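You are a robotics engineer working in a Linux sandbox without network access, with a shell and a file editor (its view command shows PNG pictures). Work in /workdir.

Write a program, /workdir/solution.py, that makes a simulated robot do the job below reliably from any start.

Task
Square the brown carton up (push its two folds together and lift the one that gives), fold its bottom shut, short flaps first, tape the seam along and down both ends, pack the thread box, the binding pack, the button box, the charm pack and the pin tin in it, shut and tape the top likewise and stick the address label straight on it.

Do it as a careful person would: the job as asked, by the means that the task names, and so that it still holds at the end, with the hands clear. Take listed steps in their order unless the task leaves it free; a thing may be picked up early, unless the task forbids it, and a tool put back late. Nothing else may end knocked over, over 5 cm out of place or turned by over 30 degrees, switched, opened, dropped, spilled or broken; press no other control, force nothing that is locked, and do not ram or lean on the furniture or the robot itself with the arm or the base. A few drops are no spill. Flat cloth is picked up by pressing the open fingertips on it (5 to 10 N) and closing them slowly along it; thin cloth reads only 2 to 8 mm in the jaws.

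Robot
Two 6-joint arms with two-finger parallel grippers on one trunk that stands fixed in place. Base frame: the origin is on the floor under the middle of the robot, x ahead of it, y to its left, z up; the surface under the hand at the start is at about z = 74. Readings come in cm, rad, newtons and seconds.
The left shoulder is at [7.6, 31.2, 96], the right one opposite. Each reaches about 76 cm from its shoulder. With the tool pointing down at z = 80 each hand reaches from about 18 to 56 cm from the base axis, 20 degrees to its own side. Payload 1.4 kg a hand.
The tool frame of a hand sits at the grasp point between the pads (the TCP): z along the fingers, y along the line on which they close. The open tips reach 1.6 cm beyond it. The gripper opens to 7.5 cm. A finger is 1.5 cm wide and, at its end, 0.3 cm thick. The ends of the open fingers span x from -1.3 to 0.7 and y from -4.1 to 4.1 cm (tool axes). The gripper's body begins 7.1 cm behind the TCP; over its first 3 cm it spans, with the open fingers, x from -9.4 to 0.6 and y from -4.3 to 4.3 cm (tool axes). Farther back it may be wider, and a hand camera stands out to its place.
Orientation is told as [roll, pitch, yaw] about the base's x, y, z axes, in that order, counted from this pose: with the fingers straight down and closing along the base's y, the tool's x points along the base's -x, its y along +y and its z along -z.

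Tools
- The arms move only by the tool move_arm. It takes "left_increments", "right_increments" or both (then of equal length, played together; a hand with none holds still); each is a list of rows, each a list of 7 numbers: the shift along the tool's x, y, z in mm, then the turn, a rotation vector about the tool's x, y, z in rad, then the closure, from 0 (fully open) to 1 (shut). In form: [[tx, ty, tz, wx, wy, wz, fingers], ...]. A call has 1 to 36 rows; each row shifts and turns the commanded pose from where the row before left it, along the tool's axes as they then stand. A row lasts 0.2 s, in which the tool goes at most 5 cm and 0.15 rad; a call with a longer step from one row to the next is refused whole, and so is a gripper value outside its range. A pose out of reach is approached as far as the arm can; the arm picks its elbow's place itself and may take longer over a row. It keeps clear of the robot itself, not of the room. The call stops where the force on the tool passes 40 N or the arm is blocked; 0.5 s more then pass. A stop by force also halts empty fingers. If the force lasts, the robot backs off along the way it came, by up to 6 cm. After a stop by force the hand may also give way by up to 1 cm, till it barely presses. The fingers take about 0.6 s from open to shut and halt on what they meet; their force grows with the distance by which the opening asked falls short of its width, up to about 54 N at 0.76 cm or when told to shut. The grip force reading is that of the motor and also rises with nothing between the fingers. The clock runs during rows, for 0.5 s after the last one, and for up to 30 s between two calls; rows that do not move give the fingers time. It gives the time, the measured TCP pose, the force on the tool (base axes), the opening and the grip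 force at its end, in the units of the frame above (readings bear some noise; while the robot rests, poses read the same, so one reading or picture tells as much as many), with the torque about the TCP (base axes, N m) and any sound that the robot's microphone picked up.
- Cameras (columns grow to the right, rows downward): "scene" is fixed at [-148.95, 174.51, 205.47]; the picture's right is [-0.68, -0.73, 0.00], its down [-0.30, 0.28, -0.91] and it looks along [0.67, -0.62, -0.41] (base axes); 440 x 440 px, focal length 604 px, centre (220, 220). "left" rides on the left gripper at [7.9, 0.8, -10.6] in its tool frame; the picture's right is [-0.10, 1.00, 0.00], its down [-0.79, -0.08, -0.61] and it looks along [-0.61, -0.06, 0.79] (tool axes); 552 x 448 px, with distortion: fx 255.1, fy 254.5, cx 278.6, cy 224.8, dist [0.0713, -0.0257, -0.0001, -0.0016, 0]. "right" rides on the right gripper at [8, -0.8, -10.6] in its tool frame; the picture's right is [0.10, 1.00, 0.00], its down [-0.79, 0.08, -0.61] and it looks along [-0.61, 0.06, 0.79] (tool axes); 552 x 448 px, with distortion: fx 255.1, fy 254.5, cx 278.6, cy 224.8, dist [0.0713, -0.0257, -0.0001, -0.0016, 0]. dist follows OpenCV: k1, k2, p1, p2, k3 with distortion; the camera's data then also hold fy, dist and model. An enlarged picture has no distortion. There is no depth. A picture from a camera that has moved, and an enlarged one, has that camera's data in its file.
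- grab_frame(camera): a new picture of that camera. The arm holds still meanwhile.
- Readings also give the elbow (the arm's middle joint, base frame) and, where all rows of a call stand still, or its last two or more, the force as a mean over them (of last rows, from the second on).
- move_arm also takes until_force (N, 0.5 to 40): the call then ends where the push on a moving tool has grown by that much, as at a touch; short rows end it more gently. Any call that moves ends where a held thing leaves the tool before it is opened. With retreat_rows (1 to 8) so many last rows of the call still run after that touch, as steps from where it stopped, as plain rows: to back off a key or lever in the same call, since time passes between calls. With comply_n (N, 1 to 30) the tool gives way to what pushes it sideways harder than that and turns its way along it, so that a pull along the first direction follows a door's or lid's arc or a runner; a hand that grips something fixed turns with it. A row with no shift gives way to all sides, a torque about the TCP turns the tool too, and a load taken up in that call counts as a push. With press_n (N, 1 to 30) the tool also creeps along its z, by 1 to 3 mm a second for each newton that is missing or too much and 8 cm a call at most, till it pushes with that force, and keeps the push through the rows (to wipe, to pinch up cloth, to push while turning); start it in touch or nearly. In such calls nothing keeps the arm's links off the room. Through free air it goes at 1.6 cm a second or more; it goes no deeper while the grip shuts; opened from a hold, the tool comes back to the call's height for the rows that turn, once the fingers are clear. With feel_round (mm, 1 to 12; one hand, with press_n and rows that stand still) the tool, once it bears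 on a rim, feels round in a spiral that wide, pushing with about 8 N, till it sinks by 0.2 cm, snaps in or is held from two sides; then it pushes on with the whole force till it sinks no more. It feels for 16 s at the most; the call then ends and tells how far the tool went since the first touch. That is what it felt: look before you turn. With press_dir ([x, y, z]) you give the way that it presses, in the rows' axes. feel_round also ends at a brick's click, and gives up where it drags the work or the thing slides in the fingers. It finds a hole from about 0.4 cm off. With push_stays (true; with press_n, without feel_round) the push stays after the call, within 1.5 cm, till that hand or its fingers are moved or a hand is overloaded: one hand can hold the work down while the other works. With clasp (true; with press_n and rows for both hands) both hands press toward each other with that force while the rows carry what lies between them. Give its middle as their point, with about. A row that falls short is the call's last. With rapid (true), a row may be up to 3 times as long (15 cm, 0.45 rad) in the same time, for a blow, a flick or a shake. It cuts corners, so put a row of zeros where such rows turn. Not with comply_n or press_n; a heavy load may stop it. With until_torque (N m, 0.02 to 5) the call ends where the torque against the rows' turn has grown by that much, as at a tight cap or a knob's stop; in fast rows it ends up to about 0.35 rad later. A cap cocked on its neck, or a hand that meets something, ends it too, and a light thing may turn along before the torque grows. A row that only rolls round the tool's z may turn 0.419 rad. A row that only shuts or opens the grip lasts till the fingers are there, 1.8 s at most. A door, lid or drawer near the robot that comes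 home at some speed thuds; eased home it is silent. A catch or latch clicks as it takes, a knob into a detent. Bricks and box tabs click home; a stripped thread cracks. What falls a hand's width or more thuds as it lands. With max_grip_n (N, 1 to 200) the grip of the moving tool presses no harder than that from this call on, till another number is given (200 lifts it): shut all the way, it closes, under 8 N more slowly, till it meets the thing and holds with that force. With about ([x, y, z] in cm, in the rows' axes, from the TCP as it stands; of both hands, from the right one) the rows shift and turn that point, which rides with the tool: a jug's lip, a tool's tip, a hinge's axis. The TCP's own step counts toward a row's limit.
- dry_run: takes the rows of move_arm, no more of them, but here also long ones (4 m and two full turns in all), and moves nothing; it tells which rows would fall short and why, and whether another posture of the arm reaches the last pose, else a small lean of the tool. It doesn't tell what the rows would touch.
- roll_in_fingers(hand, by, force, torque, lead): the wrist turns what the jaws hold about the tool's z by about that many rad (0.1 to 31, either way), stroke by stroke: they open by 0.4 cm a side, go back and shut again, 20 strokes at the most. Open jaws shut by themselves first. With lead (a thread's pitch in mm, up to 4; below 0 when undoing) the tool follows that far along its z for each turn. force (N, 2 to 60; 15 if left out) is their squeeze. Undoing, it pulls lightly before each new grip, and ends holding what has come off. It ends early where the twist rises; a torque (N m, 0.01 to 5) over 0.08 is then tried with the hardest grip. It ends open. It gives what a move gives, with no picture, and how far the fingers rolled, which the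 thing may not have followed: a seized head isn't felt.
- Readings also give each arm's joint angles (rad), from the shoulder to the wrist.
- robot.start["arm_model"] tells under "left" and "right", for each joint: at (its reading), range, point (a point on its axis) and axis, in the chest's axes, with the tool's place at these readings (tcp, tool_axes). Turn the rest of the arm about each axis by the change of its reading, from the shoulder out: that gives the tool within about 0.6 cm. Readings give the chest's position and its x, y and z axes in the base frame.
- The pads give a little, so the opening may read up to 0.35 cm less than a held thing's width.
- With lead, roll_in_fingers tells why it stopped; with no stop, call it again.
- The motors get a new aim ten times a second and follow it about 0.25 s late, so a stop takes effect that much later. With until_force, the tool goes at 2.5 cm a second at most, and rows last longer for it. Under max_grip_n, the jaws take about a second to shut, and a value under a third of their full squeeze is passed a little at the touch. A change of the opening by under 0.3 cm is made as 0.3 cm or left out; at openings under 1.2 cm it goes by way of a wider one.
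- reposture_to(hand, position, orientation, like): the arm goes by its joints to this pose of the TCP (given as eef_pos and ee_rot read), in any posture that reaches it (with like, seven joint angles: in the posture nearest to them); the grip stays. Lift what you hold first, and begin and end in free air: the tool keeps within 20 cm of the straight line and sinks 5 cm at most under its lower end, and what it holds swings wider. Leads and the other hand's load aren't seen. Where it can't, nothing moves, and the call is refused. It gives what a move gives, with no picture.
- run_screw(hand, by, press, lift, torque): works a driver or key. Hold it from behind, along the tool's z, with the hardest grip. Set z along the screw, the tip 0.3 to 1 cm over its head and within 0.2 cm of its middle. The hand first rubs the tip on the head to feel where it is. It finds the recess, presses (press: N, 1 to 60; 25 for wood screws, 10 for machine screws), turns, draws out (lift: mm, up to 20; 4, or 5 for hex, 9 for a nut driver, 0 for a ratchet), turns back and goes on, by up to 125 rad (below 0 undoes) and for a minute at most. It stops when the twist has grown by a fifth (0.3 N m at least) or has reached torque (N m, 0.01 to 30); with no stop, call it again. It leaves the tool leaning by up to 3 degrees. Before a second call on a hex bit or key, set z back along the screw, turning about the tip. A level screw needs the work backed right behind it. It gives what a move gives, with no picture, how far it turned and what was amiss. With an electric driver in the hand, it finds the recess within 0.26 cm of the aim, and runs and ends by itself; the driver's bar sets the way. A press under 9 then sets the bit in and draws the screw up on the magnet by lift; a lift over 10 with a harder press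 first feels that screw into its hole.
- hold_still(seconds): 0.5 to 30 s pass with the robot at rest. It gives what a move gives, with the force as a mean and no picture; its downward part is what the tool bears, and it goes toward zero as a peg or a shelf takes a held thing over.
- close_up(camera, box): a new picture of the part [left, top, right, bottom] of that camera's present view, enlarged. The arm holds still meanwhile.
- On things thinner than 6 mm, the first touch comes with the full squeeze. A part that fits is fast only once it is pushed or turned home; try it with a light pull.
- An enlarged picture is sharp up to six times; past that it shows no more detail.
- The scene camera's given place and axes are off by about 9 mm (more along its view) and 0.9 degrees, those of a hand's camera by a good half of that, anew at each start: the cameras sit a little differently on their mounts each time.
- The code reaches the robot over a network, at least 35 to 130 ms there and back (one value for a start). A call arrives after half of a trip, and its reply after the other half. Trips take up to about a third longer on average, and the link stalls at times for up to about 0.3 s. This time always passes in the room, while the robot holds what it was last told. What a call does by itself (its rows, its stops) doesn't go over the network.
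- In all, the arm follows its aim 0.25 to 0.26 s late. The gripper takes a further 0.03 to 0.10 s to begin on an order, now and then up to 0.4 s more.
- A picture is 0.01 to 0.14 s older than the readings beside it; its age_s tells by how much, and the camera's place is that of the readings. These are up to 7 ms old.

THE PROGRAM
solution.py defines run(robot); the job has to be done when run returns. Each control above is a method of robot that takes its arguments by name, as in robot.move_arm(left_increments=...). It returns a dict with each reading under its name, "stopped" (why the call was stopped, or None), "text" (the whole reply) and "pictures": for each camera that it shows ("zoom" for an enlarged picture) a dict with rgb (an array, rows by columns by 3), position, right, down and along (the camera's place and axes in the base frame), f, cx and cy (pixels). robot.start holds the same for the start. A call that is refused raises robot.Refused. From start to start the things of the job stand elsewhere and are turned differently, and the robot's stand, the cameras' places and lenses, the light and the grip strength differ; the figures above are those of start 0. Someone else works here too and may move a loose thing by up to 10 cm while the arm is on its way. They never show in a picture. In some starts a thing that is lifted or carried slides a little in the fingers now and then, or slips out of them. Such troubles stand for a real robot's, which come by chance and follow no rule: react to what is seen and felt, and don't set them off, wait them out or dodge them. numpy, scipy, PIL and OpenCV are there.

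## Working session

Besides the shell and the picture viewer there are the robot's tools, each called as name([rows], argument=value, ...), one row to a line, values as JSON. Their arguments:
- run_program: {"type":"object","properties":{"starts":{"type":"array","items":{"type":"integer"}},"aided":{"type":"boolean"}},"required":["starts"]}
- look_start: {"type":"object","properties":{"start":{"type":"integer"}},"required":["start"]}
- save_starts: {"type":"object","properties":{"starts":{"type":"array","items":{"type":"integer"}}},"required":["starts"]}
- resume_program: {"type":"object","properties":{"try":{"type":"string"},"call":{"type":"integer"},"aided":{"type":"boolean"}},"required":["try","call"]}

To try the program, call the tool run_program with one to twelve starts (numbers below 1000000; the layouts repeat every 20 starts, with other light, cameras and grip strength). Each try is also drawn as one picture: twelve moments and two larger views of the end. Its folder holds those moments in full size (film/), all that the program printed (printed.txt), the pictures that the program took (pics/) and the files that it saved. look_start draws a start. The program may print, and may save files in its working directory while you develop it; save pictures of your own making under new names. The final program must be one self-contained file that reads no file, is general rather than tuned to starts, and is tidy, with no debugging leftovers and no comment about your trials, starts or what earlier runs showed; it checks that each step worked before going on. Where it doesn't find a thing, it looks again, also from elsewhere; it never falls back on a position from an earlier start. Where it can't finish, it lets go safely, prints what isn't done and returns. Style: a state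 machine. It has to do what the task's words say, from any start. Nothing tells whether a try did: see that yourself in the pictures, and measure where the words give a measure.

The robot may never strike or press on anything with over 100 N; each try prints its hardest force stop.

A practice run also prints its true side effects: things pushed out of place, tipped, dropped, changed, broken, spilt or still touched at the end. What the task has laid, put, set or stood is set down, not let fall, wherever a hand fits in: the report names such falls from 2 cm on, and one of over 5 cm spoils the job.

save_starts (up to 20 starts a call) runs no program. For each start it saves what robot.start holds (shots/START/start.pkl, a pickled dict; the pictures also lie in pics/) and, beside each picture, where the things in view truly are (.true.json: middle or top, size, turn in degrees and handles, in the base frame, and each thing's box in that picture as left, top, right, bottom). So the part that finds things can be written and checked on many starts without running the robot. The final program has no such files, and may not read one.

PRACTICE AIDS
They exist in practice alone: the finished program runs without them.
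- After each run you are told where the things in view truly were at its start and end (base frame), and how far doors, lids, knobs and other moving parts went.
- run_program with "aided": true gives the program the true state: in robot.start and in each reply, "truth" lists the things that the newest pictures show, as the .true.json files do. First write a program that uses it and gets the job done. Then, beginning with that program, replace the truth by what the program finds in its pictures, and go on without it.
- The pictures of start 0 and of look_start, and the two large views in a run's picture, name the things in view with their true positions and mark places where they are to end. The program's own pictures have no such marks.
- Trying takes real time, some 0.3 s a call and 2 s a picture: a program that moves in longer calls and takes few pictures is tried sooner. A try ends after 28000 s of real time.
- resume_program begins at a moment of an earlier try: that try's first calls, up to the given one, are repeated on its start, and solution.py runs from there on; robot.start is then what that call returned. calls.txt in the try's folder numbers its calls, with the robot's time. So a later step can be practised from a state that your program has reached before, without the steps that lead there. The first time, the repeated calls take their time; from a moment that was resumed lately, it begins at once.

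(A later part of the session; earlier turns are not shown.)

```bash
cd /workdir && cat src/60_fold.py; cat exp/dev.py exp/truth.py; cat tools/b.sh
```

```text
# ---------------------------------------------------------------- handling the carton

FLAT_PLACE = (39.5, -17.0, 90.0)    # x, y and heading where it is squared up,
LYING_PLACE = (39.8, -8.5, 90.0)    # where it lies on its side,
SHORTS_PLACE = (43.4, -9.2, 145.5)  # where the short flaps of its bottom are in reach,
TAPING_PLACE = (43.9, -8.7, 149.0)  # where the other flaps are folded and taped,
PACKING_PLACE = (42.8, -7.2, 150.0)  # where it is packed
LABEL_PLACE = (42.0, -4.5, 170.0)   # and where it gets its label
CARTON_WEIGHT = 1.3
MAT_FRICTION = 0.4


def lean_axes(frame, along=0.0, across=0.0, yaw=0.0):
    """Fingers down, with the wrist leant toward the frame's x by along and toward its y by across."""
    return frame[:3, :3] @ about(X, -across) @ about(Y, along) @ about(Z, yaw) @ DOWN


def touch(frame, point, axes, force=(0, 0, 0), opening=None):
    """A waypoint with the fingertips at a point of a frame, pushing with a force in its axes."""
    return Way(tool_at(apply(frame, point), axes, FINGERTIP), opening, frame[:3, :3] @ force)


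def together(steps):
    return {arm: [step[arm] for step in steps] for arm in steps[0]}


def lift_off(rig, arms, offset=(0, 0, 3)):
    """Ends the hands' push and lifts them."""
    rig.move({arm: [Way(arm.goal), shifted(arm.goal, offset)] for arm in arms}, speed=6)


def drag(rig, carton, place):
    """Slides the carton over the mat under two fingertips; it is flat, or its long flaps are bent inward."""
    spread, aside, top = (10.5, 0.0, TABLE + 1.0) if carton.lying else (7.5, -3.2, carton.frame[2, 3] + LID)
    press, clear = (9.0, 3.0) if min(carton.flaps) > 80 or carton.lying else (12.0, 7.0)
    others = FURNITURE[1:] + [b for name, blocks in rig.things.items() if name != "carton" for b in blocks]
    rim = outline(carton.but(place=(0, 0, 0)).blocks()[4:])[::3]

    def path(detour):
        """It moves aside by the detour, turns there, and moves back."""
        shift = np.r_[detour, 0]
        corners = [carton.place, mix(carton.place, place, 0.05) + shift, mix(carton.place, place, 0.95) + shift, place]
        return [carton.place] + [mix(a, b, share) for a, b in zip(corners, corners[1:]) for count in
                                 [1 + int((np.hypot(*(b - a)[:2]) + np.radians(abs(b - a)[2]) * spread) / 2.5)]
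                                 for share in np.arange(1, count + 1) / count]

    def merit(detour):
        points = np.vstack([apply(flat_pose(*at[:2], 0, at[2]), rim) for at in path(detour)[1:-1]])
        return min(distance_to_blocks(np.c_[points, np.zeros(len(points))], others), 1.5) - 0.05 * np.hypot(*detour)

    def tips(at):
        return {arm: apply(flat_pose(*at[:2], top, at[2]), (arm.side * spread, arm.side * aside, 0)) for arm in rig.arms}

    def hands(at, rise, force, toward=None):
        ways = {}
        for arm, point in tips(at).items():
            pull = 0 if toward is None else MAT_FRICTION * force * unit(point - tips(toward)[arm] + 1e-6)
            axes = hand_axes(-15 * arm.side, 12, -15 * arm.side)
            ways[arm] = touch(np.eye(4), point + rise * Z, axes, pull - force * Z, 0)
        return ways

    detour = max(product(np.arange(-4.5, 2, 1.5), np.arange(-4.5, 5, 1.5)), key=merit)
    note("drag", detour, merit(detour))
    places = path(detour)
    rig.go(hands(places[0], clear, 0))
    rig.move(together([hands(places[0], clear - 3, 0), hands(places[0], 0, press)]), speed=4)
    rig.insist([hands(at, 0, press, before) for before, at in zip(places, places[1:])], most=3, speed=5, level=True)
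    rig.move(together([hands(place, 0, press), hands(place, clear - 3, 0), hands(place, clear, 0)]), speed=5)
    return carton.but(place=place)


def square_up(rig, carton):
    """Pushes the two folds together, lifts the one that gives, and bends it past square so that it stays."""
    left, right = rig.arms
    side = WIDTH - 2 * CARD
    wall = carton.blocks()[2].frame
    frame = flat_pose(*wall[:2, 3], TABLE, carton.place[2] - 90)
    stop, hinge = np.array([0, 11.7, 0.2]), np.array([0, -11.7, 0.4])
    tip, left_axes = (-0.1, 0, TIP), frame[:3, :3] @ hand_axes(0, 0, -45)

    def at(degrees, force, roll=0, steep=None, bite=1.0, back=0.0):
        fold = hinge + (side - 0.1) * about(X, -degrees) @ -Y
        line = unit(fold - stop)
        press = line if steep is None else about(X, -steep) @ -Y
        axes = frame[:3, :3] @ hand_axes(0, min(0.27 * degrees, -roll, 33), roll)
        point = (-0.1, 0, TIP - bite)
        return {left: Way(tool_at(apply(frame, stop + back * Y), left_axes, tip), 0,
                          frame[:3, :3] @ (line * (1, 1, 0) * force - 2 * Z * (force > 0)), tip),
                right: Way(tool_at(apply(frame, fold + back * press), axes, point), 0,
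                           frame[:3, :3] @ (-press * force), point)}

    opened = 90 - carton.shear
    lifting = [(30, 9, 0), (45, 6, -10), (60, 5, -20), (75, 4, -30), (90, 4, -40)]
    if opened < 15:
        start = at(0, 0, bite=0.2, back=1.3)
    else:
        start = at(opened, 0, np.interp(opened, (30, 90), (0, -40)), back=1.5)
    rig.go({arm: Way(shifted(way.tool, 5 * Z), 0) for arm, way in start.items()})
    rig.move(start, speed=8)
    if opened < 15:
        breaking = ((2, 3), (5, 16), (8, 20), (12, 18), (20, 13))
        rig.move(together([at(degrees, force, bite=0.5) for degrees, force in breaking]), speed=4, spin=10)
    rig.move(together([at(*step) for step in lifting if step[0] > opened] + [at(97, 6, -45, 70)]), speed=6, spin=20)
    rig.move({left: [shifted(left.goal, (0, 5, 6)), shifted(left.goal, (0, 22, 16))]})
    rig.move({right: [at(*step, 80)[right] for step in ((105, 6, -45), (120, 5, -40), (135, 4, -35))]}, speed=6, spin=20)
    rig.wait(6)
    rig.move({right: [at(degrees, force, -40, 80)[right] for degrees, force in ((120, 1), (100, 0), (85, 0))]},
             speed=6, spin=20)
    rig.move({right: shifted(right.goal, (0, -5, 6))})
    return carton.but(place=(*wall[:2, 3], carton.place[2]), shear=0.0)


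def stand_up(rig, carton, place):
    """Pinches the upper long flap of the lying carton and stands it on its far end."""
    hand = rig.left
    standing = carton.but(place=place, lying=False)
    offset = inverse(carton.frame) @ carton.blocks()[7].frame
    grip = pose(apply(offset, (0, 2, 0)) + 3 * X, lean_axes(np.eye(4), 55, 0, 180))
    edge = carton.frame @ pose((0, WIDTH / 2, -carton.depth))

    def tipped(degrees):
        return edge @ pose(axes=about(X, degrees)) @ inverse(edge) @ carton.frame

    def rising(degrees):
        return pose((tipped(degrees) @ grip)[:3, 3], (tipped(22) @ grip)[:3, :3])

    def carrying(share, lift):
        frame = between(tipped(22), standing.frame, share)
        frame[2, 3] = TABLE + carton.depth * abs(frame[2, 2]) + WIDTH / 2 * abs(frame[2, 1]) + lift
        return frame @ grip

    rig.go({hand: Way(rising(0) @ pose((0, 0, -5.5)), 4), rig.right: rest_pose(rig.right)})
    rig.move({hand: rising(0)}, speed=6)
    rig.move({hand: [Way(rising(degrees), opening) for degrees, opening in ((0, 2.4), (8, 1.9), (16, 1.3), (22, 1.2))]},
             speed=6)
    rig.grip({hand: 0})
    note("flap", hand.opening)
    hand.load = (CARTON_WEIGHT, apply(inverse(grip), (0, 0, 0)))
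    rig.move({hand: [carrying(0, 1.5)] + [carrying(share, 2) for share in (0.25, 0.5, 0.75, 1)]}, speed=8, spin=22, rest=2)
    rig.move({hand: carrying(1, 0)}, speed=3)
    hand.load = None
    rig.grip({hand: 3.5})
    back = carrying(1, 0) @ pose((0, 0, -5.5))
    rig.move({hand: [back, shifted(back @ pose((0, 0, -1)), 4 * Z)]})
    return standing


def shift(rig, carton, place):
    """Pinches a long flap of the standing carton and slides it to another place."""
    moved = carton.but(place=place)
    motion = moved.frame @ inverse(carton.frame)
    back = pose((0, 0, -5.5))

    def room(option):
        arm, tool = option
        tools = tool, tool @ back, motion @ tool, motion @ tool @ back
        reach = min(arm.solve(at)[1] for at in tools)
        return min(10 * reach, *(rig.clearance(arm, at, 3.5, skip=("carton",), alone=True) for at in tools), 3)

    grips = [(arm, flap @ pose((np.sign(lean) * 2, 2, 0), lean_axes(pose(axes=about(X, -90)), lean, 0, yaw)))
             for arm in rig.arms for flap, _, _ in carton.blocks()[7:5:-1] for lean in (35, -35, 50, -50, 15, -15)
             for yaw in (0, 180)]
    hand, tool = max(grips, key=room)
    note("shift", hand.name, room((hand, tool)), tool[:3, 3], tool[:3, 2])
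    rig.go({hand: Way(tool @ back, 3.5), rig.other(hand): rest_pose(rig.other(hand))})
    rig.move({hand: tool}, speed=6)
    rig.grip({hand: 0}, max_grip_n=200)
    rig.insist([{hand: Way(motion @ tool)}], most=3, within=0.3, level=True, speed=4, spin=12)
    rig.grip({hand: 3.5})
    rig.move({hand: motion @ tool @ back})
    return moved


def clasp(rig, frame, force, across, clear=0.0, along=(30, 22)):
    """Waypoints with the two hands' tips against the end walls, at the origin of a frame."""
    return {arm: touch(frame, (arm.side * (LENGTH / 2 + clear), 0, 0), lean_axes(frame, lean * arm.side, tilt, -90),
                       (-arm.side * force, 0, 0), 0) for arm, lean, tilt in zip(rig.arms, along, across)}


def lay_over(rig, carton):
    """Lifts the carton off its open flaps by its end walls, lets it swing, and lays it on its side."""
    radius, foot, force = WIDTH / 2 + 5, 13.9, 8.0
    start = carton.frame @ pose((0, 5, 0.8))
    end = flat_pose(41.5, -8.5, TABLE + radius, 90)

    def rolled(degrees):
        cos, sin = np.cos(np.radians(degrees)), np.sin(np.radians(degrees))
        return end @ pose((0, radius * sin + foot * (1 - cos), radius * (cos - 1) + foot * sin + 0.2))

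    high = rolled(22)
    high[2, 3] = TABLE + 20.5
    midway = between(start, high, 0.5)
    midway[2, 3] = TABLE + 20.3

    def lead(steps, **options):
        rig.move(together([clasp(rig, *step) for step in steps]), **options)

    rig.go(clasp(rig, start, 0, (30, 42), 2.5))
    lead([(start, 0, (30, 42)), (start, force, (30, 42))], speed=5)
    lead([(shifted(start, 3 * Z), force, (30, 42)), (midway, force, (25, 30))], speed=7, spin=20, rest=2)
    lead([(high, force, (10, 10)), (high, force, (-12, -12))], speed=7, spin=20, rest=2)
    lead([(rolled(25), force, (-12, -12)), (rolled(12), force, (-12, -12)), (rolled(0), 0.8 * force, (-10, -10))], speed=4)
    lead([(end, 0, (-10, -10)), (end, 0, (-5, -5), 2.5)], speed=4)
    return Carton(LYING_PLACE, True, under=SHUT)


# ---------------------------------------------------------------- folding flaps

SHORT_STAGES = (0, 55, 92, 142)    # degrees of a short flap, for which the next three hold
SHORT_LEVER, SHORT_OFFSET = (6.5, 6.3, 5.3, 4.1), (3.0, 3.2, 3.8, 4.7)
SHORT_LEAN = {"left": ((38, -5, -91), (21, -1, -92), (16, -1, -93), (15, -2, -92)),
              "right": ((-10, 25, -55), (-10, 17, -87), (-4, 3, -86), (0, -2, -89))}
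LONG_STEPS = ((0, 6.8), (8, 6.8), (18, 6.8), (30, 6.8), (45, 6.7), (60, 6.6), (75, 6.3), (91, 5.9))  # degrees, lever
LONG_LEAN = {"left": ((26, -40, 148), (24, 2, 148)), "right": ((2, 32, -162), (0, 5, -162))}
STOP_LEAN = {"left": (22, -35, 148), "right": (10, 44, 155)}


def flap_point(outward, degrees, lever, off):
    """A point on the outer face of a flap, or so far off it."""
    hinge, half = (SHORT_HINGE, (LENGTH - CARD) / 2) if outward[0] else (LONG_HINGE, (WIDTH - CARD) / 2)
    cos, sin = np.cos(np.radians(degrees)), np.sin(np.radians(degrees))
    return outward * (half - lever * sin + off * cos) + Z * (hinge + lever * cos + off * sin)


def flap_force(outward, degrees, lever):
    """The push that bends a flap's crease."""
    moment = (28.0 if outward[0] else 42.0) * min(1, degrees / 15 + 0.1)
    return -(outward * np.cos(np.radians(degrees)) + Z * np.sin(np.radians(degrees))) * moment / lever


def fold_short_flaps(rig, carton):
    """Bends both short flaps at once, far past level, so that they spring back to level only."""
    def at(degrees, off=0.4, share=1.0):
        ways = {}
        for arm in rig.arms:
            outward = arm.side * X
            lever, offset, *lean = (np.interp(degrees, SHORT_STAGES, column) for column in
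                                    (SHORT_LEVER, SHORT_OFFSET, *zip(*SHORT_LEAN[arm.name])))
            ways[arm] = touch(carton.frame, flap_point(outward, degrees, lever, off) + offset * Y,
                              lean_axes(carton.frame, *lean), share * flap_force(outward, degrees, lever), 0)
        return ways

    rig.go(at(0, 2.5, 0))
    for stretch in ((0, 10, 22), (45, 68), (88, 105), (125, 144, 144)):
        rig.insist([at(degrees) for degrees in stretch], most=3, tries=1, speed=6)
    rig.wait(6)
    rig.move(together([at(115, share=0.4), at(88, share=0), at(80, 3, 0)]), speed=8)
    return carton.but(shear=0.0, flaps=(85, 85, *carton.flaps[2:]))


def fold_long_flap(rig, carton, mover):
    """Bends the long flap on one hand's side down once, while the other hand keeps the carton from sliding."""
    frame, stopper, outward = carton.frame, rig.other(mover), -mover.side * Y
    own, facing = (3, 2) if mover is rig.left else (2, 3)
    stop_height = LONG_HINGE + 3.5 if carton.flaps[facing] < 15 else 4.2

    def pushing(degrees, lever, off=0.4, share=1.0):
        force = share * flap_force(outward, degrees, lever)
        cos, sin = np.cos(np.radians(degrees)), np.sin(np.radians(degrees))
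        rubbing = -0.3 * np.linalg.norm(force) * cos * (Z * cos - outward * sin)
        return touch(frame, flap_point(outward, degrees, lever, off),
                     lean_axes(frame, *mix(*LONG_LEAN[mover.name], degrees / 90)), force + rubbing, 0)

    def stopping(off, force):
        return touch(frame, -outward * (WIDTH / 2 + 0.25 + off) + stop_height * Z,
                     lean_axes(frame, *STOP_LEAN[stopper.name]), force * (outward - 0.2 * Z), 0)

    rig.go({mover: pushing(0, 6.8, 2, 0), stopper: stopping(2, 0)})
    rig.insist([{mover: pushing(*step), stopper: stopping(0, -0.85 * flap_force(outward, *step) @ outward)}
                for step in LONG_STEPS], speed=6)
    rig.wait(3)
    rig.move({stopper: stopping(2, 0), mover: [pushing(70, 6, share=0.3), pushing(50, 6, share=0), pushing(45, 6, 3, 0)]},
             speed=8)
    flaps = carton.flaps.copy()
    flaps[own] = 50
    return carton.but(flaps=flaps)


# ======== dev helpers
import builtins, pickle, os, time
np.set_printoptions(precision=2, suppress=True, linewidth=220)
STATES = "recover park_gun inspect align square stand move_carton fold_short fold_long tape turn_over pack stick_label return_gun check_tape look_in check_label".split()
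DRY = globals().get('DRY', False); DEV = {'shot': 0, 'truth': {}, 'rig': None}
def fmt(a):
    if isinstance(a, (float, np.floating)): return '%.2f' % a
    if isinstance(a, (tuple, list, np.ndarray)) and len(a) and all(isinstance(x, (int, float, np.number)) for x in a): return '(' + ' '.join('%.4g' % round(float(x), 2) for x in a) + ')'
    return str(a)
def note(*a):
    r = DEV['rig'] and DEV['rig'].robot
    with open('log.txt', 'a') as f: builtins.print(*(['%d' % r.n] if r else []), *map(fmt, a), file=f)
def print(*a): note('PRINT', *a); builtins.print(*a)
class Spy:
    def __init__(s, robot): s._r = robot; s.start = robot.start; s.Refused = robot.Refused; s.n = 0; s.last = robot.start
    def __getattr__(s, name):
        f = getattr(s._r, name)
        def call(**k):
            s.n += 1; r = f(**k)
            if r.get('stopped'): note('   STOPPED', r['stopped'], '|', ' / '.join(l for l in r['text'].split('\n') if not l.startswith(('left_', 'right_', 'chest', 'time')))[:600])
            if r.get('truth') and r.get('pictures'): s.truth = {t['name']: t for t in r['truth']}; DEV['truth'].update(s.truth)
            if 'time_s' in r: s.last = r
            for line in r['text'].split('\n'):
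                if line != 'heard: rip' and any(w in line for w in ('sound', 'heard', 'short', 'stopped', 'left the', 'slid', 'reach')): note('   !', line[:250])
            return r
        return call
_rig_init = Rig.__init__
def rig_init(self, robot):
    _rig_init(self, Spy(robot)); DEV['rig'] = self; DEV['scene'] = robot.start['pictures']['scene']
    DEV['truth'].update({t['name']: t for t in robot.start.get('truth') or []})
Rig.__init__ = rig_init
_look = Rig.look
def look(self, arm):
    if DRY: return None
    self.robot.truth = {}; v = _look(self, arm); v.truth = self.robot.truth; v.call = self.robot.n; v.tool = arm.now(); return v
Rig.look = look
def keep(kind, views, **more):
    if DRY: return
    os.makedirs('k', exist_ok=True); out = []
    for v in views:
        d = {k: x for k, x in v.__dict__.items() if k not in ('arm', 'rgb') and not k.startswith('_') and k not in ('tones', 'clear')}; d['side'] = v.arm.side; d['png'] = cv2.imencode('.png', v.rgb)[1]; out.append(d)
    pickle.dump(dict(views=out, **more), open('k/%03d_%s.pkl' % (DEV['rig'].robot.n, kind), 'wb'))
def shot(tag, centre=(42, -9, 84), size=24):
    if DRY: return
    v = View(DEV['scene']); c = np.array(centre, float); uv = v.project(c); h = min(220, max(37, v.focal[0] * size / np.linalg.norm(c - v.eye))); uv = np.clip(uv, h, 440 - h)
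    r = DEV['rig'].robot.close_up(camera='scene', box=[int(uv[0] - h), int(uv[1] - h), int(uv[0] + h), int(uv[1] + h)])
    os.makedirs('s', exist_ok=True); cv2.imwrite('s/%03d_%s.png' % (DEV['rig'].robot.n, tag), r['pictures']['zoom']['rgb'][..., ::-1])
def seen(views):
    T = {}
    for v in views: T.update(getattr(v, 'truth', None) or {})
    return T
def true_carton(T, guess):
    """(Carton, residual) that fits the truth's plates, in the symmetry nearest to the guess"""
    P = {n[13:] or 'front wall': t for n, t in T.items() if n.startswith('brown carton') and 'inside' not in n}
    if len(P) < 3: return None, 99
    best = None; wall = next((t['now'] if 'back' not in n else 180 - t['now'] for n, t in P.items() if n.endswith('wall') and 'now' in t), 90 - abs(guess.shear))
    for names, sign in ((('left', 'right', 'front', 'back'), 1), (('right', 'left', 'back', 'front'), 1), (('right', 'left', 'front', 'back'), -1), (('left', 'right', 'back', 'front'), -1)):
        ends = ('bottom', 'top')[::sign]; fl = [[P.get('%s %s flap' % (n, e), {}).get('now', g) for n, g in zip(names, gs)] for e, gs in zip(ends, (guess.flaps, guess.under))]
        keys = ['%s wall' % n for n in names] + ['%s %s flap' % (n, e) for e in ends for n in names]; idx = [i for i, k in enumerate(keys) if k in P]; C = np.array([P[keys[i]]['centre'] for i in idx])
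        for lying in (guess.lying, not guess.lying):
            make = lambda p: Carton(p, lying, sign * (90 - wall), *fl)
            B = np.array([b[0][:3, 3] for b in make((0, 0, 0)).blocks()])[idx]; b, c = B - B.mean(0), C - C.mean(0)
            a = np.degrees(np.arctan2(np.sum(b[:, 0] * c[:, 1] - b[:, 1] * c[:, 0]), np.sum(b[:, :2] * c[:, :2]))); t = C.mean(0) - about(Z, a) @ B.mean(0)
            res = np.abs(B @ about(Z, a).T + (t[0], t[1], 0) - C).max(); a = guess.place[2] + wrap(a - guess.place[2])
            cost = res + abs(a - guess.place[2]) / 100 + np.abs(np.array(fl[1]) - guess.under).max() / 100
            if best is None or cost < best[0]: best = (cost, make((t[0], t[1], a)), res)
    return best[1], best[2]
def tell(c): return '%s %s sh %.0f fl %s un %s' % ('lying' if c.lying else 'stands', fmt(c.place), c.shear, fmt(c.flaps.round()), fmt(c.under.round()))
def true_flat(t, guess, turns=1, offset=0):
    a = t['yaw'] + offset
    if guess is not None: a = heading(guess) + wrap(a - heading(guess), 360 / turns)
    return flat_pose(*t['centre'], a)
_travel = Rig.travel
def travel_dev(self, arm, way, speed):
    t0 = time.process_time(); ok = _travel(self, arm, way, speed); dt = time.process_time() - t0
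    if not ok:
        def parts(tool):
            tool = arm.eased(tool, way.point); S = body(arm, tool, arm.opening)
            if S is None: return 'unreachable'
            o = self.other(arm); B = body(o, o.eased(o.goal, o.point), o.opening)
            D = {k: round(float(distance_to_blocks(S, b)), 1) for k, b in {**self.things, 'room': FURNITURE}.items()}
            return {k: d for k, d in D.items() if d < 3}, B is not None and round(float(distance_between(S, B)), 1)
        note('   no way', arm.name, '%.1fs' % dt, 'from', parts(arm.goal), 'to', parts(way.tool))
    return ok
Rig.travel = travel_dev
def checkpoint(job):
    rig = job.rig; st = dict(arms=[{**a.__dict__, 'holding': a.holding and a.holding.name} for a in rig.arms], things={k: [tuple(b) for b in v] for k, v in rig.things.items()}, mat=rig.calibration.mat, scene=DEV['scene'] | {'rgb': np.zeros((440, 440, 3), np.uint8)}, n=rig.robot.n, truth=DEV['truth'], off=DEV.get('off'),
        job={k: (v.__dict__ if isinstance(v, Carton) else [GOODS.index(g) for g in v] if k == 'goods' else v) for k, v in job.__dict__.items() if k not in ('rig', 'surveyed')})
    os.makedirs('cp', exist_ok=True); data = pickle.dumps(st); assert b'__main__' not in data; open('cp/%d.pkl' % rig.robot.n, 'wb').write(data)
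def resume(robot):
    import base64, zlib
    st = pickle.loads(zlib.decompress(base64.b64decode(STATE))); rig = Rig.__new__(Rig); rig.robot = Spy(robot); rig.robot.n = st['n']; DEV.update(truth=st['truth'], off=st['off'], rig=rig, scene=st['scene'])
    rig.left, rig.right = rig.arms = Arm.__new__(Arm), Arm.__new__(Arm)
    for a, d in zip(rig.arms, st['arms']): a.__dict__.update(d); a.holding = {t.name: t for t in (GUN, LABEL, *GOODS)}.get(a.holding)
    rig.calibration = Calibration(rig.arms); rig.calibration.mat = st['mat']; rig.calibration.settled = True; rig.things = {k: [Block(*b) for b in v] for k, v in st['things'].items()}; rig.random = np.random.default_rng(0)
    if DRY: robot.cmd = {a.name: a.command for a in rig.arms}; robot.op = {a.name: a.opening for a in rig.arms}
    job = Job.__new__(Job); job.stowed = False; job.strips = []; job.__dict__.update(st['job']); job.rig = rig; DEV['job'] = job; job.goods = [GOODS[i] for i in job.goods]
    for k, v in st['job'].items():
        if isinstance(v, dict) and 'lying' in v: c = Carton.__new__(Carton); c.__dict__.update(v); setattr(job, k, c)
    return job
def wrap_state(name):
    f = getattr(Job, name)
    def state(self):
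        if name != 'survey': checkpoint(self)
        return f(self)
    state.__name__ = name; setattr(Job, name, state)
for _n in STATES: wrap_state(_n)
_settle = Calibration.settle
def settle(self, views):
    keep('survey', views, arms=[a.__dict__ for a in self.arms], mat=self.mat); ok = _settle(self, views)
    note('settle', ok, ''.join('-' if v.grid is None else 'x' if np.abs(self.miss(v) / self.NOISE).max() > 4 else 'o' for v in views)); return ok
Calibration.settle = settle
_run = run
def run(robot):
    try: _run(robot)
    except Exception:
        import traceback; note(traceback.format_exc()); builtins.print('Error:', traceback.format_exc()[-300:])
TRUE = {'tape gun': 'red tape gun'}
DEV['off'] = np.zeros(3)
_fit_carton = fit_carton
def fit_carton(sight, guess, reach, turn_by):
    if DRY: return (guess.but(place=DEV.get('place', guess.place)) if len(sight) > 2 else guess), 1.0
    c, q = _fit_carton(sight, guess, reach, turn_by); t, res = true_carton(seen(sight.views), guess)
    keep('carton', sight.views, guess=guess.__dict__, true=t and t.__dict__, res=res, found=c.__dict__)
    if t and len(sight.views) > 6: DEV['off'] = np.r_[(c.place - t.place)[:2], 0]; note('frame off', DEV['off'])
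    note('carton', tell(c), 'q', q, *(('| err', c.place - t.place - DEV['off'], 'sh %.0f' % (c.shear - t.shear), (c.flaps - t.flaps).round(), 'res', res) if t else ()))
    return c, q
if DRY: Sight = lambda views, *a: views
_find = Thing.find
def find(self, views, centre=(0, 0), reach=np.inf, screens=(), ground=0.0):
    name = TRUE.get(self.name, self.name)
    if DRY: return DEV['job'].carton.frame @ LABEL_ON_CARTON if self is LABEL and ground else true_flat(DEV['truth'][name], None, 1, 90 * (self is LABEL)) if len(views) > 2 else DEV['job'].places[self.name]
    global note; keepnote = note; said = []; note = lambda *a: said.extend(a)
    try: f = _find(self, views, centre, reach, screens, ground)
    finally: note = keepnote
    t = seen(views).get(name); e = None if f is None or not t else np.r_[f[:3, 3] - t['centre'] - DEV['off'], wrap(heading(f) - t['yaw'] - 90 * (self is LABEL), 360 / self.turns) * (self.turns < 9)]
    odd = f is None or e is None or np.abs(e / (.35, .35, .2, 2.5)).max() > 1
    if len(views) < 6 and (odd or self in (GUN, LABEL)): keep('find', views, name=self.name, centre=centre, reach=reach, ground=ground)
    if odd or self in (GUN, LABEL): note(*said, 'NONE' if f is None else '', 'err', e, *(('true', t['centre'], t['yaw'], 'tilt', t['tilt']) if odd and t else ()))
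    return f
Thing.find = find
_init = Job.__init__
def init(self, robot): _init(self, robot); DEV['job'] = self
Job.__init__ = init
def spy_on(tag, arm, name, own):
    """look and log where a held thing is in the hand"""
    if DRY: return
    v = DEV['rig'].look(arm); t = v.truth.get(name); keep(tag, [v], name=name, own=own)
    if t: F = arm.now() @ own; note('   held', tag, name, 'off', F[:3, :3].T @ (np.array(t['centre']) + DEV['off'] - F[:3, 3]), 'tilt', t['tilt'], 'yaw', wrap(t['yaw'] - heading(F), 90), arm.opening)
_shows_inside = shows_inside
def shows_inside(rig, good, carton):
    if DRY: rig.go({rig.left: Way(carton.frame @ INSIDE_LOOK, JAW)}); return DEV['job'].stowed
    got = []; rig.look = lambda arm: got.append(Rig.look(rig, arm)) or got[-1]
    try: ok = _shows_inside(rig, good, carton)
    finally: del rig.look
    v = got[-1]; keep('inside', [v], carton=carton.__dict__, name=good.name); c, res = true_carton(v.truth, carton); K = (c if res < 1 else carton).frame
    note('   inside', *[g.name.split()[0] + fmt(np.r_[apply(inverse(K), t['centre']), wrap(t['yaw'] - heading(K), 180), t['tilt']].round(1)) for g in GOODS for t in [v.truth.get(g.name)] if t and t['centre'][1] < 4], 'moved', K[:3, 3] + DEV['off'] - carton.frame[:3, 3])
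    return ok
_lay_label = lay_label
def lay_label(rig, frame, swing):
    if not DRY: keep('peeled', [rig.look(rig.right)], swing=swing)
    _lay_label(rig, frame, swing)
if DRY: tape_shows = lambda views, carton: True
if DRY: Taping.sight_gun = lambda self, guess: np.array(eval(os.environ.get('SLID', '0,0,0,0,0'))) * hasattr(self, 'seen')
_press_label = press_label
def press_label(rig, frame):
    _press_label(rig, frame)
    if DRY: return
    shot('label', frame[:3, 3], 16); t = DEV['truth']['address label']; note('   label', apply(inverse(frame), t['centre'] + DEV['off']), wrap(t['yaw'] + 90 - heading(frame)), t['foot_top_z'])
#!/bin/bash
cd /workdir && python3 tools/build.py "$@" && python3 tools/dry.py > /tmp/dry.txt 2>&1; grep WARN /tmp/dry.txt | cut -c1-200 | tail -${N:-12}; grep -v WARN /tmp/dry.txt | grep -vE '^ +[~^]+$' | grep -E -A1 'in run|^Trouble|Error|dry ok' | cut -c1-220 | tail -5
```

```bash
cd /workdir && cat src/30_view.py; cat src/66_label.py
```

```text
# ---------------------------------------------------------------- pictures

# The materials' hues as logarithms of red to green and blue to green, in white light.
MAT_TONE = np.array([-0.29, 0.0, -0.15])
PALETTE = (("mat", -0.29, -0.15), ("mat", -0.14, -0.2), ("card", 0.22, -0.28), ("wood", 0.12, -0.16),
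           ("tape", 0.42, -0.62), ("red", 0.7, -0.02), ("red", 1.1, 0.05), ("pink", 0.42, 0.22),
           ("yellow", 0.08, -0.5), ("yellow", 0.18, -0.95), ("green", -0.45, -0.48), ("blue", -0.35, 0.45),
           ("grey", 0.0, 0.0))


class View:
    """A picture with the camera that took it."""

    def __init__(self, picture):
        self.rgb = np.ascontiguousarray(picture["rgb"])
        axes = nearest_rotation(np.array([picture["right"], picture["down"], picture["along"]], float).T)
        self.told = pose(picture["position"], axes)
        self.camera = self.told
        self.focal = np.array([picture["f"], picture.get("fy", picture["f"])], float)
        self.centre = np.array([picture["cx"], picture["cy"]], float) - 0.5
        self.distortion = np.array(picture.get("dist", np.zeros(5)), float)
        self.size = np.array(self.rgb.shape[1::-1])

    @property
    def eye(self):
        return self.camera[:3, 3]

    def in_tool(self, error):
        """The camera's pose in its tool's frame, given the turn and shift by which its mount is off."""
        return pose(self.mounted[:3, 3] + error[3:], turn(error[:3]) @ self.mounted[:3, :3])

    def hand(self):
        """The pose of the tool that bears the camera."""
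        return self.camera @ inverse(self.in_tool(self.arm.mount))

    def own_rays(self, pixels):
        """Directions of pixels in the camera's axes."""
        points = ((np.asarray(pixels, float) - self.centre) / self.focal).reshape(-1, 1, 2)
        plain = cv2.undistortPointsIter(points, np.eye(3), self.distortion, None, None, (3, 20, 1e-6))[:, 0]
        return np.c_[plain, np.ones(len(plain))]

    def on_level(self, pixels, height):
        """Where pixels meet a level plane."""
        rays = self.own_rays(pixels) @ self.camera[:3, :3].T
        return self.eye + rays * ((height - self.eye[2]) / np.minimum(rays[:, 2:], -1e-3))

    def project(self, points):
        local = (np.asarray(points, float) - self.eye) @ self.camera[:3, :3]
        depth = np.maximum(local[..., 2], 1e-3)
        x, y = local[..., 0] / depth, local[..., 1] / depth
        k1, k2, p1, p2, _ = self.distortion
        r2 = np.minimum(x * x + y * y, 2.5)
        radial = 1 + k1 * r2 + k2 * r2 * r2
        bent = np.stack([x * radial + 2 * p1 * x * y + p2 * (r2 + 2 * x * x),
                         y * radial + p1 * (r2 + 2 * y * y) + 2 * p2 * x * y], -1)
        return np.clip(bent * self.focal + self.centre, -1e4, 1e4)

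    def sample(self, image, pixels):
        pixels = np.asarray(pixels, np.float32)
        rows = pixels.reshape(-1, pixels.shape[-2], 2)
        values = cv2.remap(image, rows[..., 0], rows[..., 1], cv2.INTER_LINEAR)
        return values.reshape(pixels.shape[:-1] + image.shape[2:])

    @cached_property
    def tones(self):
        """Hue, and brightness compared with the mat's, free of the camera's colour cast."""
        logs = np.log((cv2.GaussianBlur(self.rgb.astype(np.float32), (0, 0), 0.8) + 12) / (self.arm.mat_colour + 12))
        red, green, blue = cv2.split(logs + MAT_TONE)
        return np.dstack([red - green, blue - green, logs.mean(2)]).astype(np.float32)

    def share(self, colours):
        """How far each pixel has one of the colours, which come with their weights."""
        squares = np.array([(self.tones[..., 0] - u) ** 2 + (self.tones[..., 1] - v) ** 2 for _, u, v in PALETTE])
        likeness = np.exp((squares.min(0) - squares) / 0.012)
        likeness /= likeness.sum(0)
        total = np.tensordot([colours.get(name, 0.0) for name, _, _ in PALETTE], likeness, 1)
        light = np.clip((self.tones[..., 2] + 0.15) / 0.4, 0, 1)
        total += colours.get("white", 0.0) * light * likeness[-1]
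        total += colours.get("light green", 0.0) * np.clip(self.tones[..., 2] / 0.25 - 0.4, 0, 1) * likeness[:2].sum(0)
        return total.astype(np.float32)

    @cached_property
    def clear(self):
        """Mask of what the camera's own hand does not hide."""
        mask = np.ones(self.rgb.shape[:2], np.float32)
        inner = self.opening / 2
        finger = np.array([(0.7, inner, TIP), (0.7, inner + 0.4, TIP), (-1.3, inner, TIP), (0.6, inner + 2.4, -4.4),
                           (0.6, inner + 2.4, -6.5), (-9, inner, -5.8), (0.6, inner, -6.5)])
        palm = np.array(list(product((0.6, -9.4), (-4.6, 4.6), (-6.7, -10))))
        for corners in (finger, finger * (1, -1, 1), palm):
            pixels = self.project(apply(self.hand(), corners))
            cv2.fillConvexPoly(mask, cv2.convexHull(pixels.astype(np.int32)), 0)
        return cv2.erode(mask, np.ones((7, 7), np.uint8), borderValue=0)

    def mat(self):
        """Mask of the green mat."""
        r, g, b = cv2.split(cv2.GaussianBlur(self.rgb.astype(np.float32), (0, 0), 1.5) + 4)
        green = ((g > 1.12 * r) & (b > 0.62 * g) & (b < 1.1 * g) & (g > 25)).astype(np.uint8)
        return cv2.morphologyEx(green, cv2.MORPH_CLOSE, np.ones((5, 5), np.uint8))

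    def grid_ridges(self):
        """Rays to points on the mat's lines, and the normals of the planes through those lines."""
        grey = np.log(self.rgb[..., 0].astype(float) + self.rgb[..., 1] + 10)
        gx, gy, xx, xy, yy = (ndimage.gaussian_filter(grey, 1.3, order=order)
                              for order in ((0, 1), (1, 0), (0, 2), (1, 1), (2, 0)))
        root = np.hypot((xx - yy) / 2, xy)
        across, lengthwise = root - (xx + yy) / 2, root + (xx + yy) / 2
        angle = 0.5 * np.arctan2(2 * xy, xx - yy)
        step = (gy * np.cos(angle) - gx * np.sin(angle)) / np.maximum(across, 1e-9)
        inside = cv2.erode(self.mat(), np.ones((7, 7), np.uint8), borderValue=0) > 0
        keep = inside & (across > 0.007) & (np.abs(step) < 0.55) & (np.abs(lengthwise) < 0.35 * across)
        if keep.sum() < 300:
            return None
        rows, columns = np.nonzero(keep)
        along = np.c_[np.cos(angle[keep]), np.sin(angle[keep])]
        pixels = np.c_[columns, rows] + step[keep, None] * along[:, ::-1] * (-1, 1)
        rays = self.own_rays(pixels)
        return rays, unit(np.cross(rays, self.own_rays(pixels + along)))


def fit_grid(ridges, guess, focal, yaw=None, span=2.5):
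    """The camera's axes and place in the frame of the mat's grid (x and y up to whole squares)."""
    rays, normals = ridges
    steep = unit(rays @ guess[:3, :3].T)[:, 2] < -0.35
    rays, normals = rays[steep], normals[steep]
    if len(rays) < 300:
        return None
    if yaw is None:
        seen = normals @ guess[:3, :3].T
        yaw = np.angle(np.exp(4j * np.arctan2(seen[:, 0], -seen[:, 1])).sum()) / 4
    axes = turn(-yaw * Z) @ guess[:3, :3]
    for scale in (0.15, 0.1, 0.06, 0.05, 0.04, 0.04):
        seen = normals @ axes.T
        family = (np.abs(seen[:, 1]) >= np.abs(seen[:, 0])).astype(int)
        lines = np.eye(3)[1 - family]
        error = (seen * lines).sum(1)
        slope = np.cross(seen, lines)
        weighted = slope / (1 + (error[:, None] / scale) ** 2) ** 2
        axes = turn(-np.linalg.solve(weighted.T @ slope + 0.5 * np.eye(3), weighted.T @ error)) @ axes
    rays, family = rays[np.abs(error) < 0.12], family[np.abs(error) < 0.12]
    across = np.eye(3)[family]
    seen = rays @ axes.T
    reach = (seen * across).sum(1) / -seen[:, 2]
    heights = guess[2, 3] - TABLE + np.arange(-span, span, 0.05)
    waves = np.exp(2j * np.pi / SQUARE * np.outer(heights, reach)) / (1 + unit(seen)[:, 2] ** -4)
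    waves = waves @ across[:, :2]
    best = np.abs(waves).sum(1).argmax()
    place = np.r_[-np.angle(waves[best]) / (2 * np.pi) * SQUARE, heights[best]]
    for scale in (3, 2, 1.5, 1, 1, 0.7, 0.5, 0.5, 0.5):
        seen = rays @ axes.T
        reach = (seen * across).sum(1) / -seen[:, 2]
        gradient = place[2] * (across + np.outer(reach, Z)) / -seen[:, 2:]
        pixel = np.linalg.norm((gradient @ axes)[:, :2], axis=1) / focal + 1e-9
        error = wrap(place[family] + place[2] * reach, SQUARE) / pixel
        slope = np.c_[across[:, :2], reach, np.cross(seen, gradient)] / pixel[:, None]
        clear = SQUARE / pixel > 7
        weighted = slope * (clear / (1 + (error / scale) ** 2) ** 2)[:, None]
        normal = weighted.T @ slope + 1e-3 * np.eye(6)
        step = -np.linalg.solve(normal, weighted.T @ error)
        place, axes = place + step[:3], turn(step[3:]) @ axes
    good = clear & (np.abs(error) < 0.7)
    spread = np.sqrt(np.diag(np.linalg.inv(normal)))
    if min(np.bincount(family[good], minlength=2)) < 120 or good.sum() < 0.68 * clear.sum():
        return None
    if spread[:3].max() > 0.05:
        return None
    return pose(place, axes), yaw


class Calibration:
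    """Finds the arms' errors, and the mat's pose, from sightings of its grid."""

    SPREAD = np.r_[np.radians([0.4, 0.4, 0.5, 2.0, 2.5, 3.5]),          # joints
                   np.radians([0.45, 0.45, 0.45]), 0.45, 0.3, 0.5,      # camera mount
                   np.radians([0.15, 0.3, 0.01]), 1.0, 0.25, 0.25]      # seat
    NOISE = np.array([0.004, 0.004, 0.0025, 0.07, 0.07, 0.07])

    def __init__(self, arms):
        self.arms = arms
        self.sightings = []
        self.mat = None                # yaw and the two phases of the grid
        self.settled = False

    @staticmethod
    def camera(view):
        arm = view.arm
        return arm.chain(view.angles + arm.offsets + view.sag)[0] @ view.unread @ view.in_tool(arm.mount)

    def place(self, arm, view):
        """Gives a hand's picture its best camera pose."""
        chain = arm.chain(arm.angles)
        view.arm, view.angles, view.sag, view.opening = arm, arm.angles, arm.sag(*chain), arm.opening
        view.unread = inverse(chain[0]) @ arm.seat @ arm.read
        view.mounted = inverse(arm.read) @ view.told
        self.sight_grid(view)
        self.refresh(view)

    def sight_grid(self, view):
        view.grid, guess, ridges = None, self.camera(view), view.grid_ridges()
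        tilts = [(0, 0)] if self.settled else [(0, 0), (3, 0), (-3, 0), (0, 3), (0, -3)]
        for tilt in tilts if ridges else []:
            tilted = pose(guess[:3, 3], turn(np.radians([*tilt, 0])) @ guess[:3, :3])
            yaw = self.mat[0] if self.mat is not None else None
            found = fit_grid(ridges, tilted, view.focal[0], yaw, 0.6 if self.settled else 2.5)
            if found:
                view.grid = found[0]
                if self.mat is None:
                    self.mat = np.array([found[1], 0.0, 0.0])
                break

    def miss(self, view):
        """Turn and shift by which a sighting of the grid differs from the camera's reckoned pose."""
        frame, camera = turn(self.mat[0] * Z), self.camera(view)
        shift = view.grid[:3, 3] - (camera[:3, 3] - (40, 0, TABLE)) @ frame
        shift[:2] = wrap(shift[:2] - self.mat[1:], SQUARE)
        return np.r_[turn_vector(frame @ view.grid[:3, :3] @ camera[:3, :3].T), frame @ shift]

    def refresh(self, view):
        view.camera = self.camera(view)
        if self.settled and view.grid is not None:
            miss = self.miss(view)
            if np.abs(miss / self.NOISE).max() < 8:
                view.camera = pose(view.eye + miss[3:], turn(miss[:3]) @ view.camera[:3, :3])

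    def fit(self, used=np.ones(6)):
        """Fits the errors to the sightings; returns which of these agree with the result."""
        spread = np.tile(self.SPREAD, 2)

        def residuals(values):
            self.mat = values[:3].copy()
            for arm, errors in zip(self.arms, values[3:].reshape(2, -1)):
                arm.adjust(errors.copy())
            return np.r_[values[3:] / spread, np.ravel([self.miss(view) / self.NOISE * used for view in self.sightings])]

        best = least_squares(residuals, np.r_[self.mat, self.arms[0].errors, self.arms[1].errors], loss="soft_l1",
                             f_scale=2.5, x_scale=np.r_[0.01, 0.3, 0.3, spread], ftol=1e-3, max_nfev=12).x
        return np.abs(residuals(best)[len(spread):]).reshape(-1, 6).max(1) < 4

    def reseat(self, arm, shift):
        arm.adjust(arm.errors + np.r_[np.zeros(15), shift, 0])

    def lock_on(self, arm):
        """Shifts an arm's camera mount and seat so that all its sightings fall on the grid's squares."""
        views = [view for view in self.sightings if view.arm is arm]
        shifts = np.array([self.miss(view)[3:5] for view in views])
        tools = np.array([(self.camera(view) @ inverse(view.mounted))[:2, :2] for view in views])
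        changes = np.array(list(product(np.arange(-1.2, 1.3, 0.2), repeat=2)))
        waves = np.exp(2j * np.pi / SQUARE * (shifts - np.einsum("vij,cj->cvi", tools, changes))).sum(1)
        best = (np.abs(waves).sum(1) - 0.3 * (changes ** 2).sum(1)).argmax()
        arm.adjust(arm.errors + np.r_[np.zeros(9), changes[best], np.zeros(7)])
        self.reseat(arm, np.angle(waves[best]) * SQUARE / (2 * np.pi))

    def squares_apart(self, views):
        """By how many squares the left arm's map of the bare mat lies off the right arm's."""
        step, maps = SQUARE / 4, []
        points = np.stack(np.meshgrid(np.arange(18, 66, step), np.arange(-50, 30, step), TABLE + 0.5, indexing="ij"), -1)
        for arm in self.arms:
            votes = Sight([view for view in views if view.arm is arm], {"mat": 1.0}).votes(points[:, :, 0])
            maps.append(np.array(np.gradient(ndimage.gaussian_filter(votes.sum(0) / (np.abs(votes).sum(0) + 0.1), 1))))
        return np.array(max(product((0, -1, 1), repeat=2),
                            key=lambda apart: (maps[0] * np.roll(maps[1], 4 * np.array(apart), (1, 2))).sum()))

    def settle(self, views):
        """Works the errors out from scratch; tells whether enough sightings of each arm agree."""
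        for arm in self.arms:
            arm.adjust(np.zeros(18))
        for least in (2, 5):
            self.sightings = [view for view in views if view.grid is not None]
            if min(sum(view.arm is arm for view in self.sightings) for arm in self.arms) < least:
                return False
            self.mat[:] = self.mat[0] - np.median([self.miss(view)[2] for view in self.sightings]), 0, 0
            self.fit(np.array([1, 1, 1, 0, 0, 1]))
            for view in views if least == 2 else []:
                if view.grid is None:
                    self.sight_grid(view)
        for arm in self.arms:
            arm.mat_colour = np.median(np.vstack([view.rgb[view.mat() > 0] for view in views if view.arm is arm]), 0)
            self.lock_on(arm)
        for view in views:
            self.refresh(view)
        self.reseat(self.arms[0], -SQUARE * self.squares_apart(views))
        common = (self.arms[0].errors[15:17] + self.arms[1].errors[15:17]) / 2
        self.mat[1:] += common
        for arm in self.arms:
            self.reseat(arm, -common)
        agreeing = [view.arm for view, agrees in zip(self.sightings, self.fit()) if agrees]
        self.settled = min(agreeing.count(arm) for arm in self.arms) >= 5 and len(agreeing) > 0.7 * len(self.sightings)
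        for view in views:
            self.refresh(view)
        return self.settled


# ---------------------------------------------------------------- the label

# Its frame lies in its middle, with x pointing away from the end that overhangs the feeder.
LABEL_LENGTH = 11.4
LABEL = Thing("address label", {"white": 1.0}, [block(np.eye(4), (11.6, 7.7, 0.02))], TABLE + 7.5, 2,
              bulk=[block(np.eye(4), (11.8, 12, 7.5), (2.6, 0, -3.8))])   # the feeder under it
LABEL_PINCH = -4.3
LABEL_ON_CARTON = flat_pose(0, 3.9, LONG_HINGE + CARD / 2, 180)   # beside the seam


def pinch(frame, swing, along=LABEL_PINCH, rise=0.0, back=0.0):
    """The tool's pose with one finger under the label and one over it; the arm is swung aside by so many degrees."""
    axes = about(Z, swing) @ about(Y, 22) @ np.array([-Y, -Z, X]).T
    return frame @ tool_at((along, 0, rise) - back * about(Z, swing) @ X, axes, FINGERTIP)


def take_label(rig, frame):
    """Pinches the label's free end and peels it off; returns the swing of the grip."""
    hand = rig.right

    def room(swing):
        return min(min(rig.clearance(hand, pinch(frame, swing, back=back), 3, skip=(LABEL.name,)), 2.0) for back in (0, 4))

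    swing = max((0, 6, -6, 12, -12, 18), key=room)
    rig.go({hand: Way(pinch(frame, swing, back=4.2), 3)})
    rig.move({hand: pinch(frame, swing)}, speed=4, rest=1)
    rig.grip({hand: 0})
    rig.move({hand: [pinch(frame, swing, rise=9), pinch(frame, swing, rise=12, back=1.5)]}, speed=4)
    note("label", swing, hand.opening)
    hand.hold(LABEL, pinch(np.eye(4), swing), np.vstack([beads((x, 0, 2), (x, 2.5, 11.5), 1, 5) for x in (-3.3, -0.3, 2.7)]))
    return swing


def on_label(frame, x, y, rise, force=0.0):
    return touch(frame, (x, y, rise), frame[:3, :3] @ hand_axes(80, -13, -18), -force * Z, 0)


def lay_label(rig, frame, swing):
    """Sets the label's far end down first, and lets go of the near end while the left hand holds it."""
    left, right = rig.arms
    free = LABEL_LENGTH / 2 - LABEL_PINCH + 0.25

    def held(degrees):
        return pinch(frame, swing, LABEL_LENGTH / 2 - free * np.cos(np.radians(degrees)), free * np.sin(np.radians(degrees)))

    rig.go({right: shifted(held(35), 4 * Z)}, speed=12)
    for degrees in (35, 25, 12, 3.5):
        rig.move({right: held(degrees)}, speed=3, rest=1)
    right.hold(None)
    rig.go({left: on_label(frame, 2, 0, 3)})
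    rig.move({left: [on_label(frame, 2, 0, 0.3), on_label(frame, 2, 0, 0.3, 10)]}, speed=4)
    rig.move({right: Way(held(4), 1.2)}, rest=2)
    rig.move({right: [pinch(frame, swing, rise=1, back=1), pinch(frame, swing, rise=1, back=5)]}, speed=3)
    rig.move({right: pinch(frame, swing, rise=5, back=8)})
    lift_off(rig, [left])
    rig.go({arm: rest_pose(arm) for arm in rig.arms})


def press_label(rig, frame):
    """Dabs the label down all over; rubbing it would drag the carton along."""
    spots = [(x, y * (-1) ** row) for row, x in enumerate(np.linspace(4.7, -4.7, 6)) for y in (-2.5, 0, 2.5)]
    rig.go({rig.left: on_label(frame, *spots[0], 3)})
    rig.move({rig.left: [on_label(frame, *spot, rise, force) for spot in spots
                         for rise, force in ((1.3, 0), (0.3, 8), (0.3, 8), (1.3, 0))]}, speed=6)
    lift_off(rig, [rig.left])
```

```bash
cd /workdir && ls; ls tries 2>/dev/null | tail -15; cat tools/lib.py; cat tools/build.py; cat tools/sum.sh
```

```text
exp
pics
runs
shots
solution.py
src
start0
tools
v
import glob,pickle,sys,os,time,json
for _f in sorted(glob.glob('/workdir/src/*.py')): exec(compile(open(_f).read(),_f,'exec'))
np.set_printoptions(precision=2,suppress=True,linewidth=220)
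def start(s): return pickle.load(open(f'/workdir/shots/{s}/start.pkl','rb'))
def loadview(f):
    v=View.__new__(View); v.__dict__.update(pickle.load(open(f,'rb'))); return v
def ortho(v,x0,x1,y0,y1,z,res=30,grid=1):
    xs=np.arange(x0,x1,1/res); ys=np.arange(y1,y0,-1/res); P=np.stack([*np.meshgrid(xs,ys),np.full((len(ys),len(xs)),z)],-1)
    uv=v.project(P).astype(np.float32); im=cv2.remap(v.rgb,uv[...,0],uv[...,1],cv2.INTER_CUBIC)[...,::-1].copy()
    for x in np.arange(np.ceil(x0),x1,grid):
        cv2.putText(im,'%g'%x,(int((x-x0)*res)-8,12),0,.35,(0,255,255))
        for y in np.arange(np.ceil(y0),y1,grid): cv2.circle(im,(int(round((x-x0)*res)),int(round((y1-y)*res))),1,(0,255,255),-1)
    for y in np.arange(np.ceil(y0),y1,grid): cv2.putText(im,'%g'%y,(0,int((y1-y)*res)+4),0,.35,(0,255,255))
    return im
def lastrun(): return max(glob.glob('/workdir/runs/*/'),key=os.path.getmtime)
def probe(arm,tool,op=0,blocks=()):
    q,m=arm.solve(tool); S=body(arm,tool,op)
    return f'{arm.name[0]} q{q} m{m:.2f}'+('' if S is None else f' furn {distance_to_blocks(S,FURNITURE):.1f}'+''.join(f' {distance_to_blocks(S,b):.1f}' for b in blocks))
def plane(v,F,u0,u1,w0,w1,res=30,axes=(0,1),off=0):
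    us=np.arange(u0,u1,1/res); ws=np.arange(w1,w0,-1/res); U,W=np.meshgrid(us,ws); P=np.full(U.shape+(3,),float(off)); P[...,axes[0]]=U; P[...,axes[1]]=W
    uv=v.project(apply(F,P)).astype(np.float32); im=cv2.remap(v.rgb,uv[...,0],uv[...,1],cv2.INTER_CUBIC)[...,::-1].copy()
    for x in np.arange(np.ceil(u0),u1):
        cv2.putText(im,'%g'%x,(int((x-u0)*res)-8,12),0,.35,(0,255,255))
        for y in np.arange(np.ceil(w0),w1): cv2.circle(im,(int(round((x-u0)*res)),int(round((w1-y)*res))),1,(255,255,0),-1)
    for y in np.arange(np.ceil(w0),w1): cv2.putText(im,'%g'%y,(0,int((w1-y)*res)+4),0,.35,(0,255,255))
    return im
def kept(f,arms=None):
    d=pickle.load(open(f,'rb')); out=[]
    for e in d['views']:
        v=View.__new__(View); v.__dict__.update(e); v.rgb=cv2.imdecode(v.png,1)
        if arms:
            v.arm=arms[0 if v.side>0 else 1]
            if hasattr(v.arm,'cal'): v.arm.cal.refresh(v)
        out.append(v)
    d['views']=out; return d
def arms_of(run):
    st=pickle.load(open(min(glob.glob(run+'/cp/*.pkl'),key=lambda f:int(os.path.basename(f)[:-4])),'rb')); A=[]
    for d in st['arms']: a=Arm.__new__(Arm); a.__dict__.update(d); A.append(a)
    return A,st['mat']

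def fresh_survey(run):
    f=sorted(glob.glob(run+'/k/*survey.pkl'))
    if f: d=pickle.load(open(f[-1],'rb')); A=[]; mat=d['mat']; [A.append(Arm.__new__(Arm)) or A[-1].__dict__.update(x) for x in d['arms']]
    else: A,mat=arms_of(run); f=sorted(glob.glob(run+'/k/*carton.pkl'))[:1]
    for a in A: a.adjust(np.zeros(18))
    cal=Calibration(A); cal.mat=np.array([mat[0],0,0]); return A,cal,kept(f[-1],A)['views']
def run_arms(run,fresh=False):
    """arms with a calibration made anew from the survey (cached)"""
    f=run+'/cal.pkl'; A,cal,V=fresh_survey(run)
    if os.path.exists(f) and not fresh:
        E,C,cal.mat=pickle.load(open(f,'rb')); cal.settled=True
        for a,e,c in zip(A,E,C): a.adjust(e); a.mat_colour=c
    else:
        if not cal.settle(V): print('NOT SETTLED',run)
        pickle.dump(([a.errors for a in A],[a.mat_colour for a in A],cal.mat),open(f,'wb'))
    for a in A: a.cal=cal
    return A
def draw(v,blocks,sc=1,col=(0,0,255)):
    im=cv2.resize(v.rgb[...,::-1],None,fx=sc,fy=sc,interpolation=cv2.INTER_CUBIC); P=contour(v,blocks)[0]
    for p in (v.project(outline(blocks)[P])+.5)*sc: cv2.circle(im,(int(p[0]),int(p[1])),1,col,-1)
    return im
def sheet(ims,cols,f='/workdir/v/a.png'):
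    ims=list(ims); ims+=[ims[0]*0]*(-len(ims)%cols); cv2.imwrite(f,np.vstack([np.hstack(ims[i:i+cols]) for i in range(0,len(ims),cols)]))

def carton_of(d): c=Carton.__new__(Carton); c.__dict__.update(d); return c
def tell(c): return '%s %s sh %.0f fl %s'%('L' if c.lying else 'S',c.place.round(1),c.shear,c.flaps.round())

def note(*a): SAID[:]=a
SAID=[]
THINGS={t.name:t for t in (GUN,LABEL,BOARD,*GOODS)}
import sys,glob,re,os,base64,zlib
src=''.join(open(f).read() for f in sorted(glob.glob('/workdir/src/*.py')))
extra=sys.argv[1:]
if extra: src+=''.join(open(f).read() for f in ['/workdir/exp/dev.py']+extra)
else: src=re.sub(r'(?m)^ *note\(.*\n','',src)
src=src.rstrip()+'\n'
if os.environ.get('CP'):
    run,n=os.environ['CP'].split(':'); f=glob.glob(f'/workdir/runs/{run}*/cp/{n}.pkl')[0]
    src+='\nSTATE=%r\n'%base64.b64encode(zlib.compress(open(f,'rb').read()))
compile(src,'solution.py','exec')
open('/workdir/solution.py','w').write(src)
#!/bin/bash
# summary of runs: sum.sh 063
for D in /workdir/runs/$1_start*; do echo "== ${D##*_}: $(grep settle $D/log.txt | awk '{printf "%s ",$4}') $(grep STATE $D/log.txt | grep -v inspect | awk '{printf "%s ",$5}' | sed 's/fold_//g; s/_carton//g; s/_gun//g; s/stick_//; s/survey park //; s/pack pack pack pack pack/PACK5/')"
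grep -E 'Trouble|STOPPED|short by|no way|Traceback|Not done| label \(' $D/log.txt | cut -c1-${W:-200}; done
```

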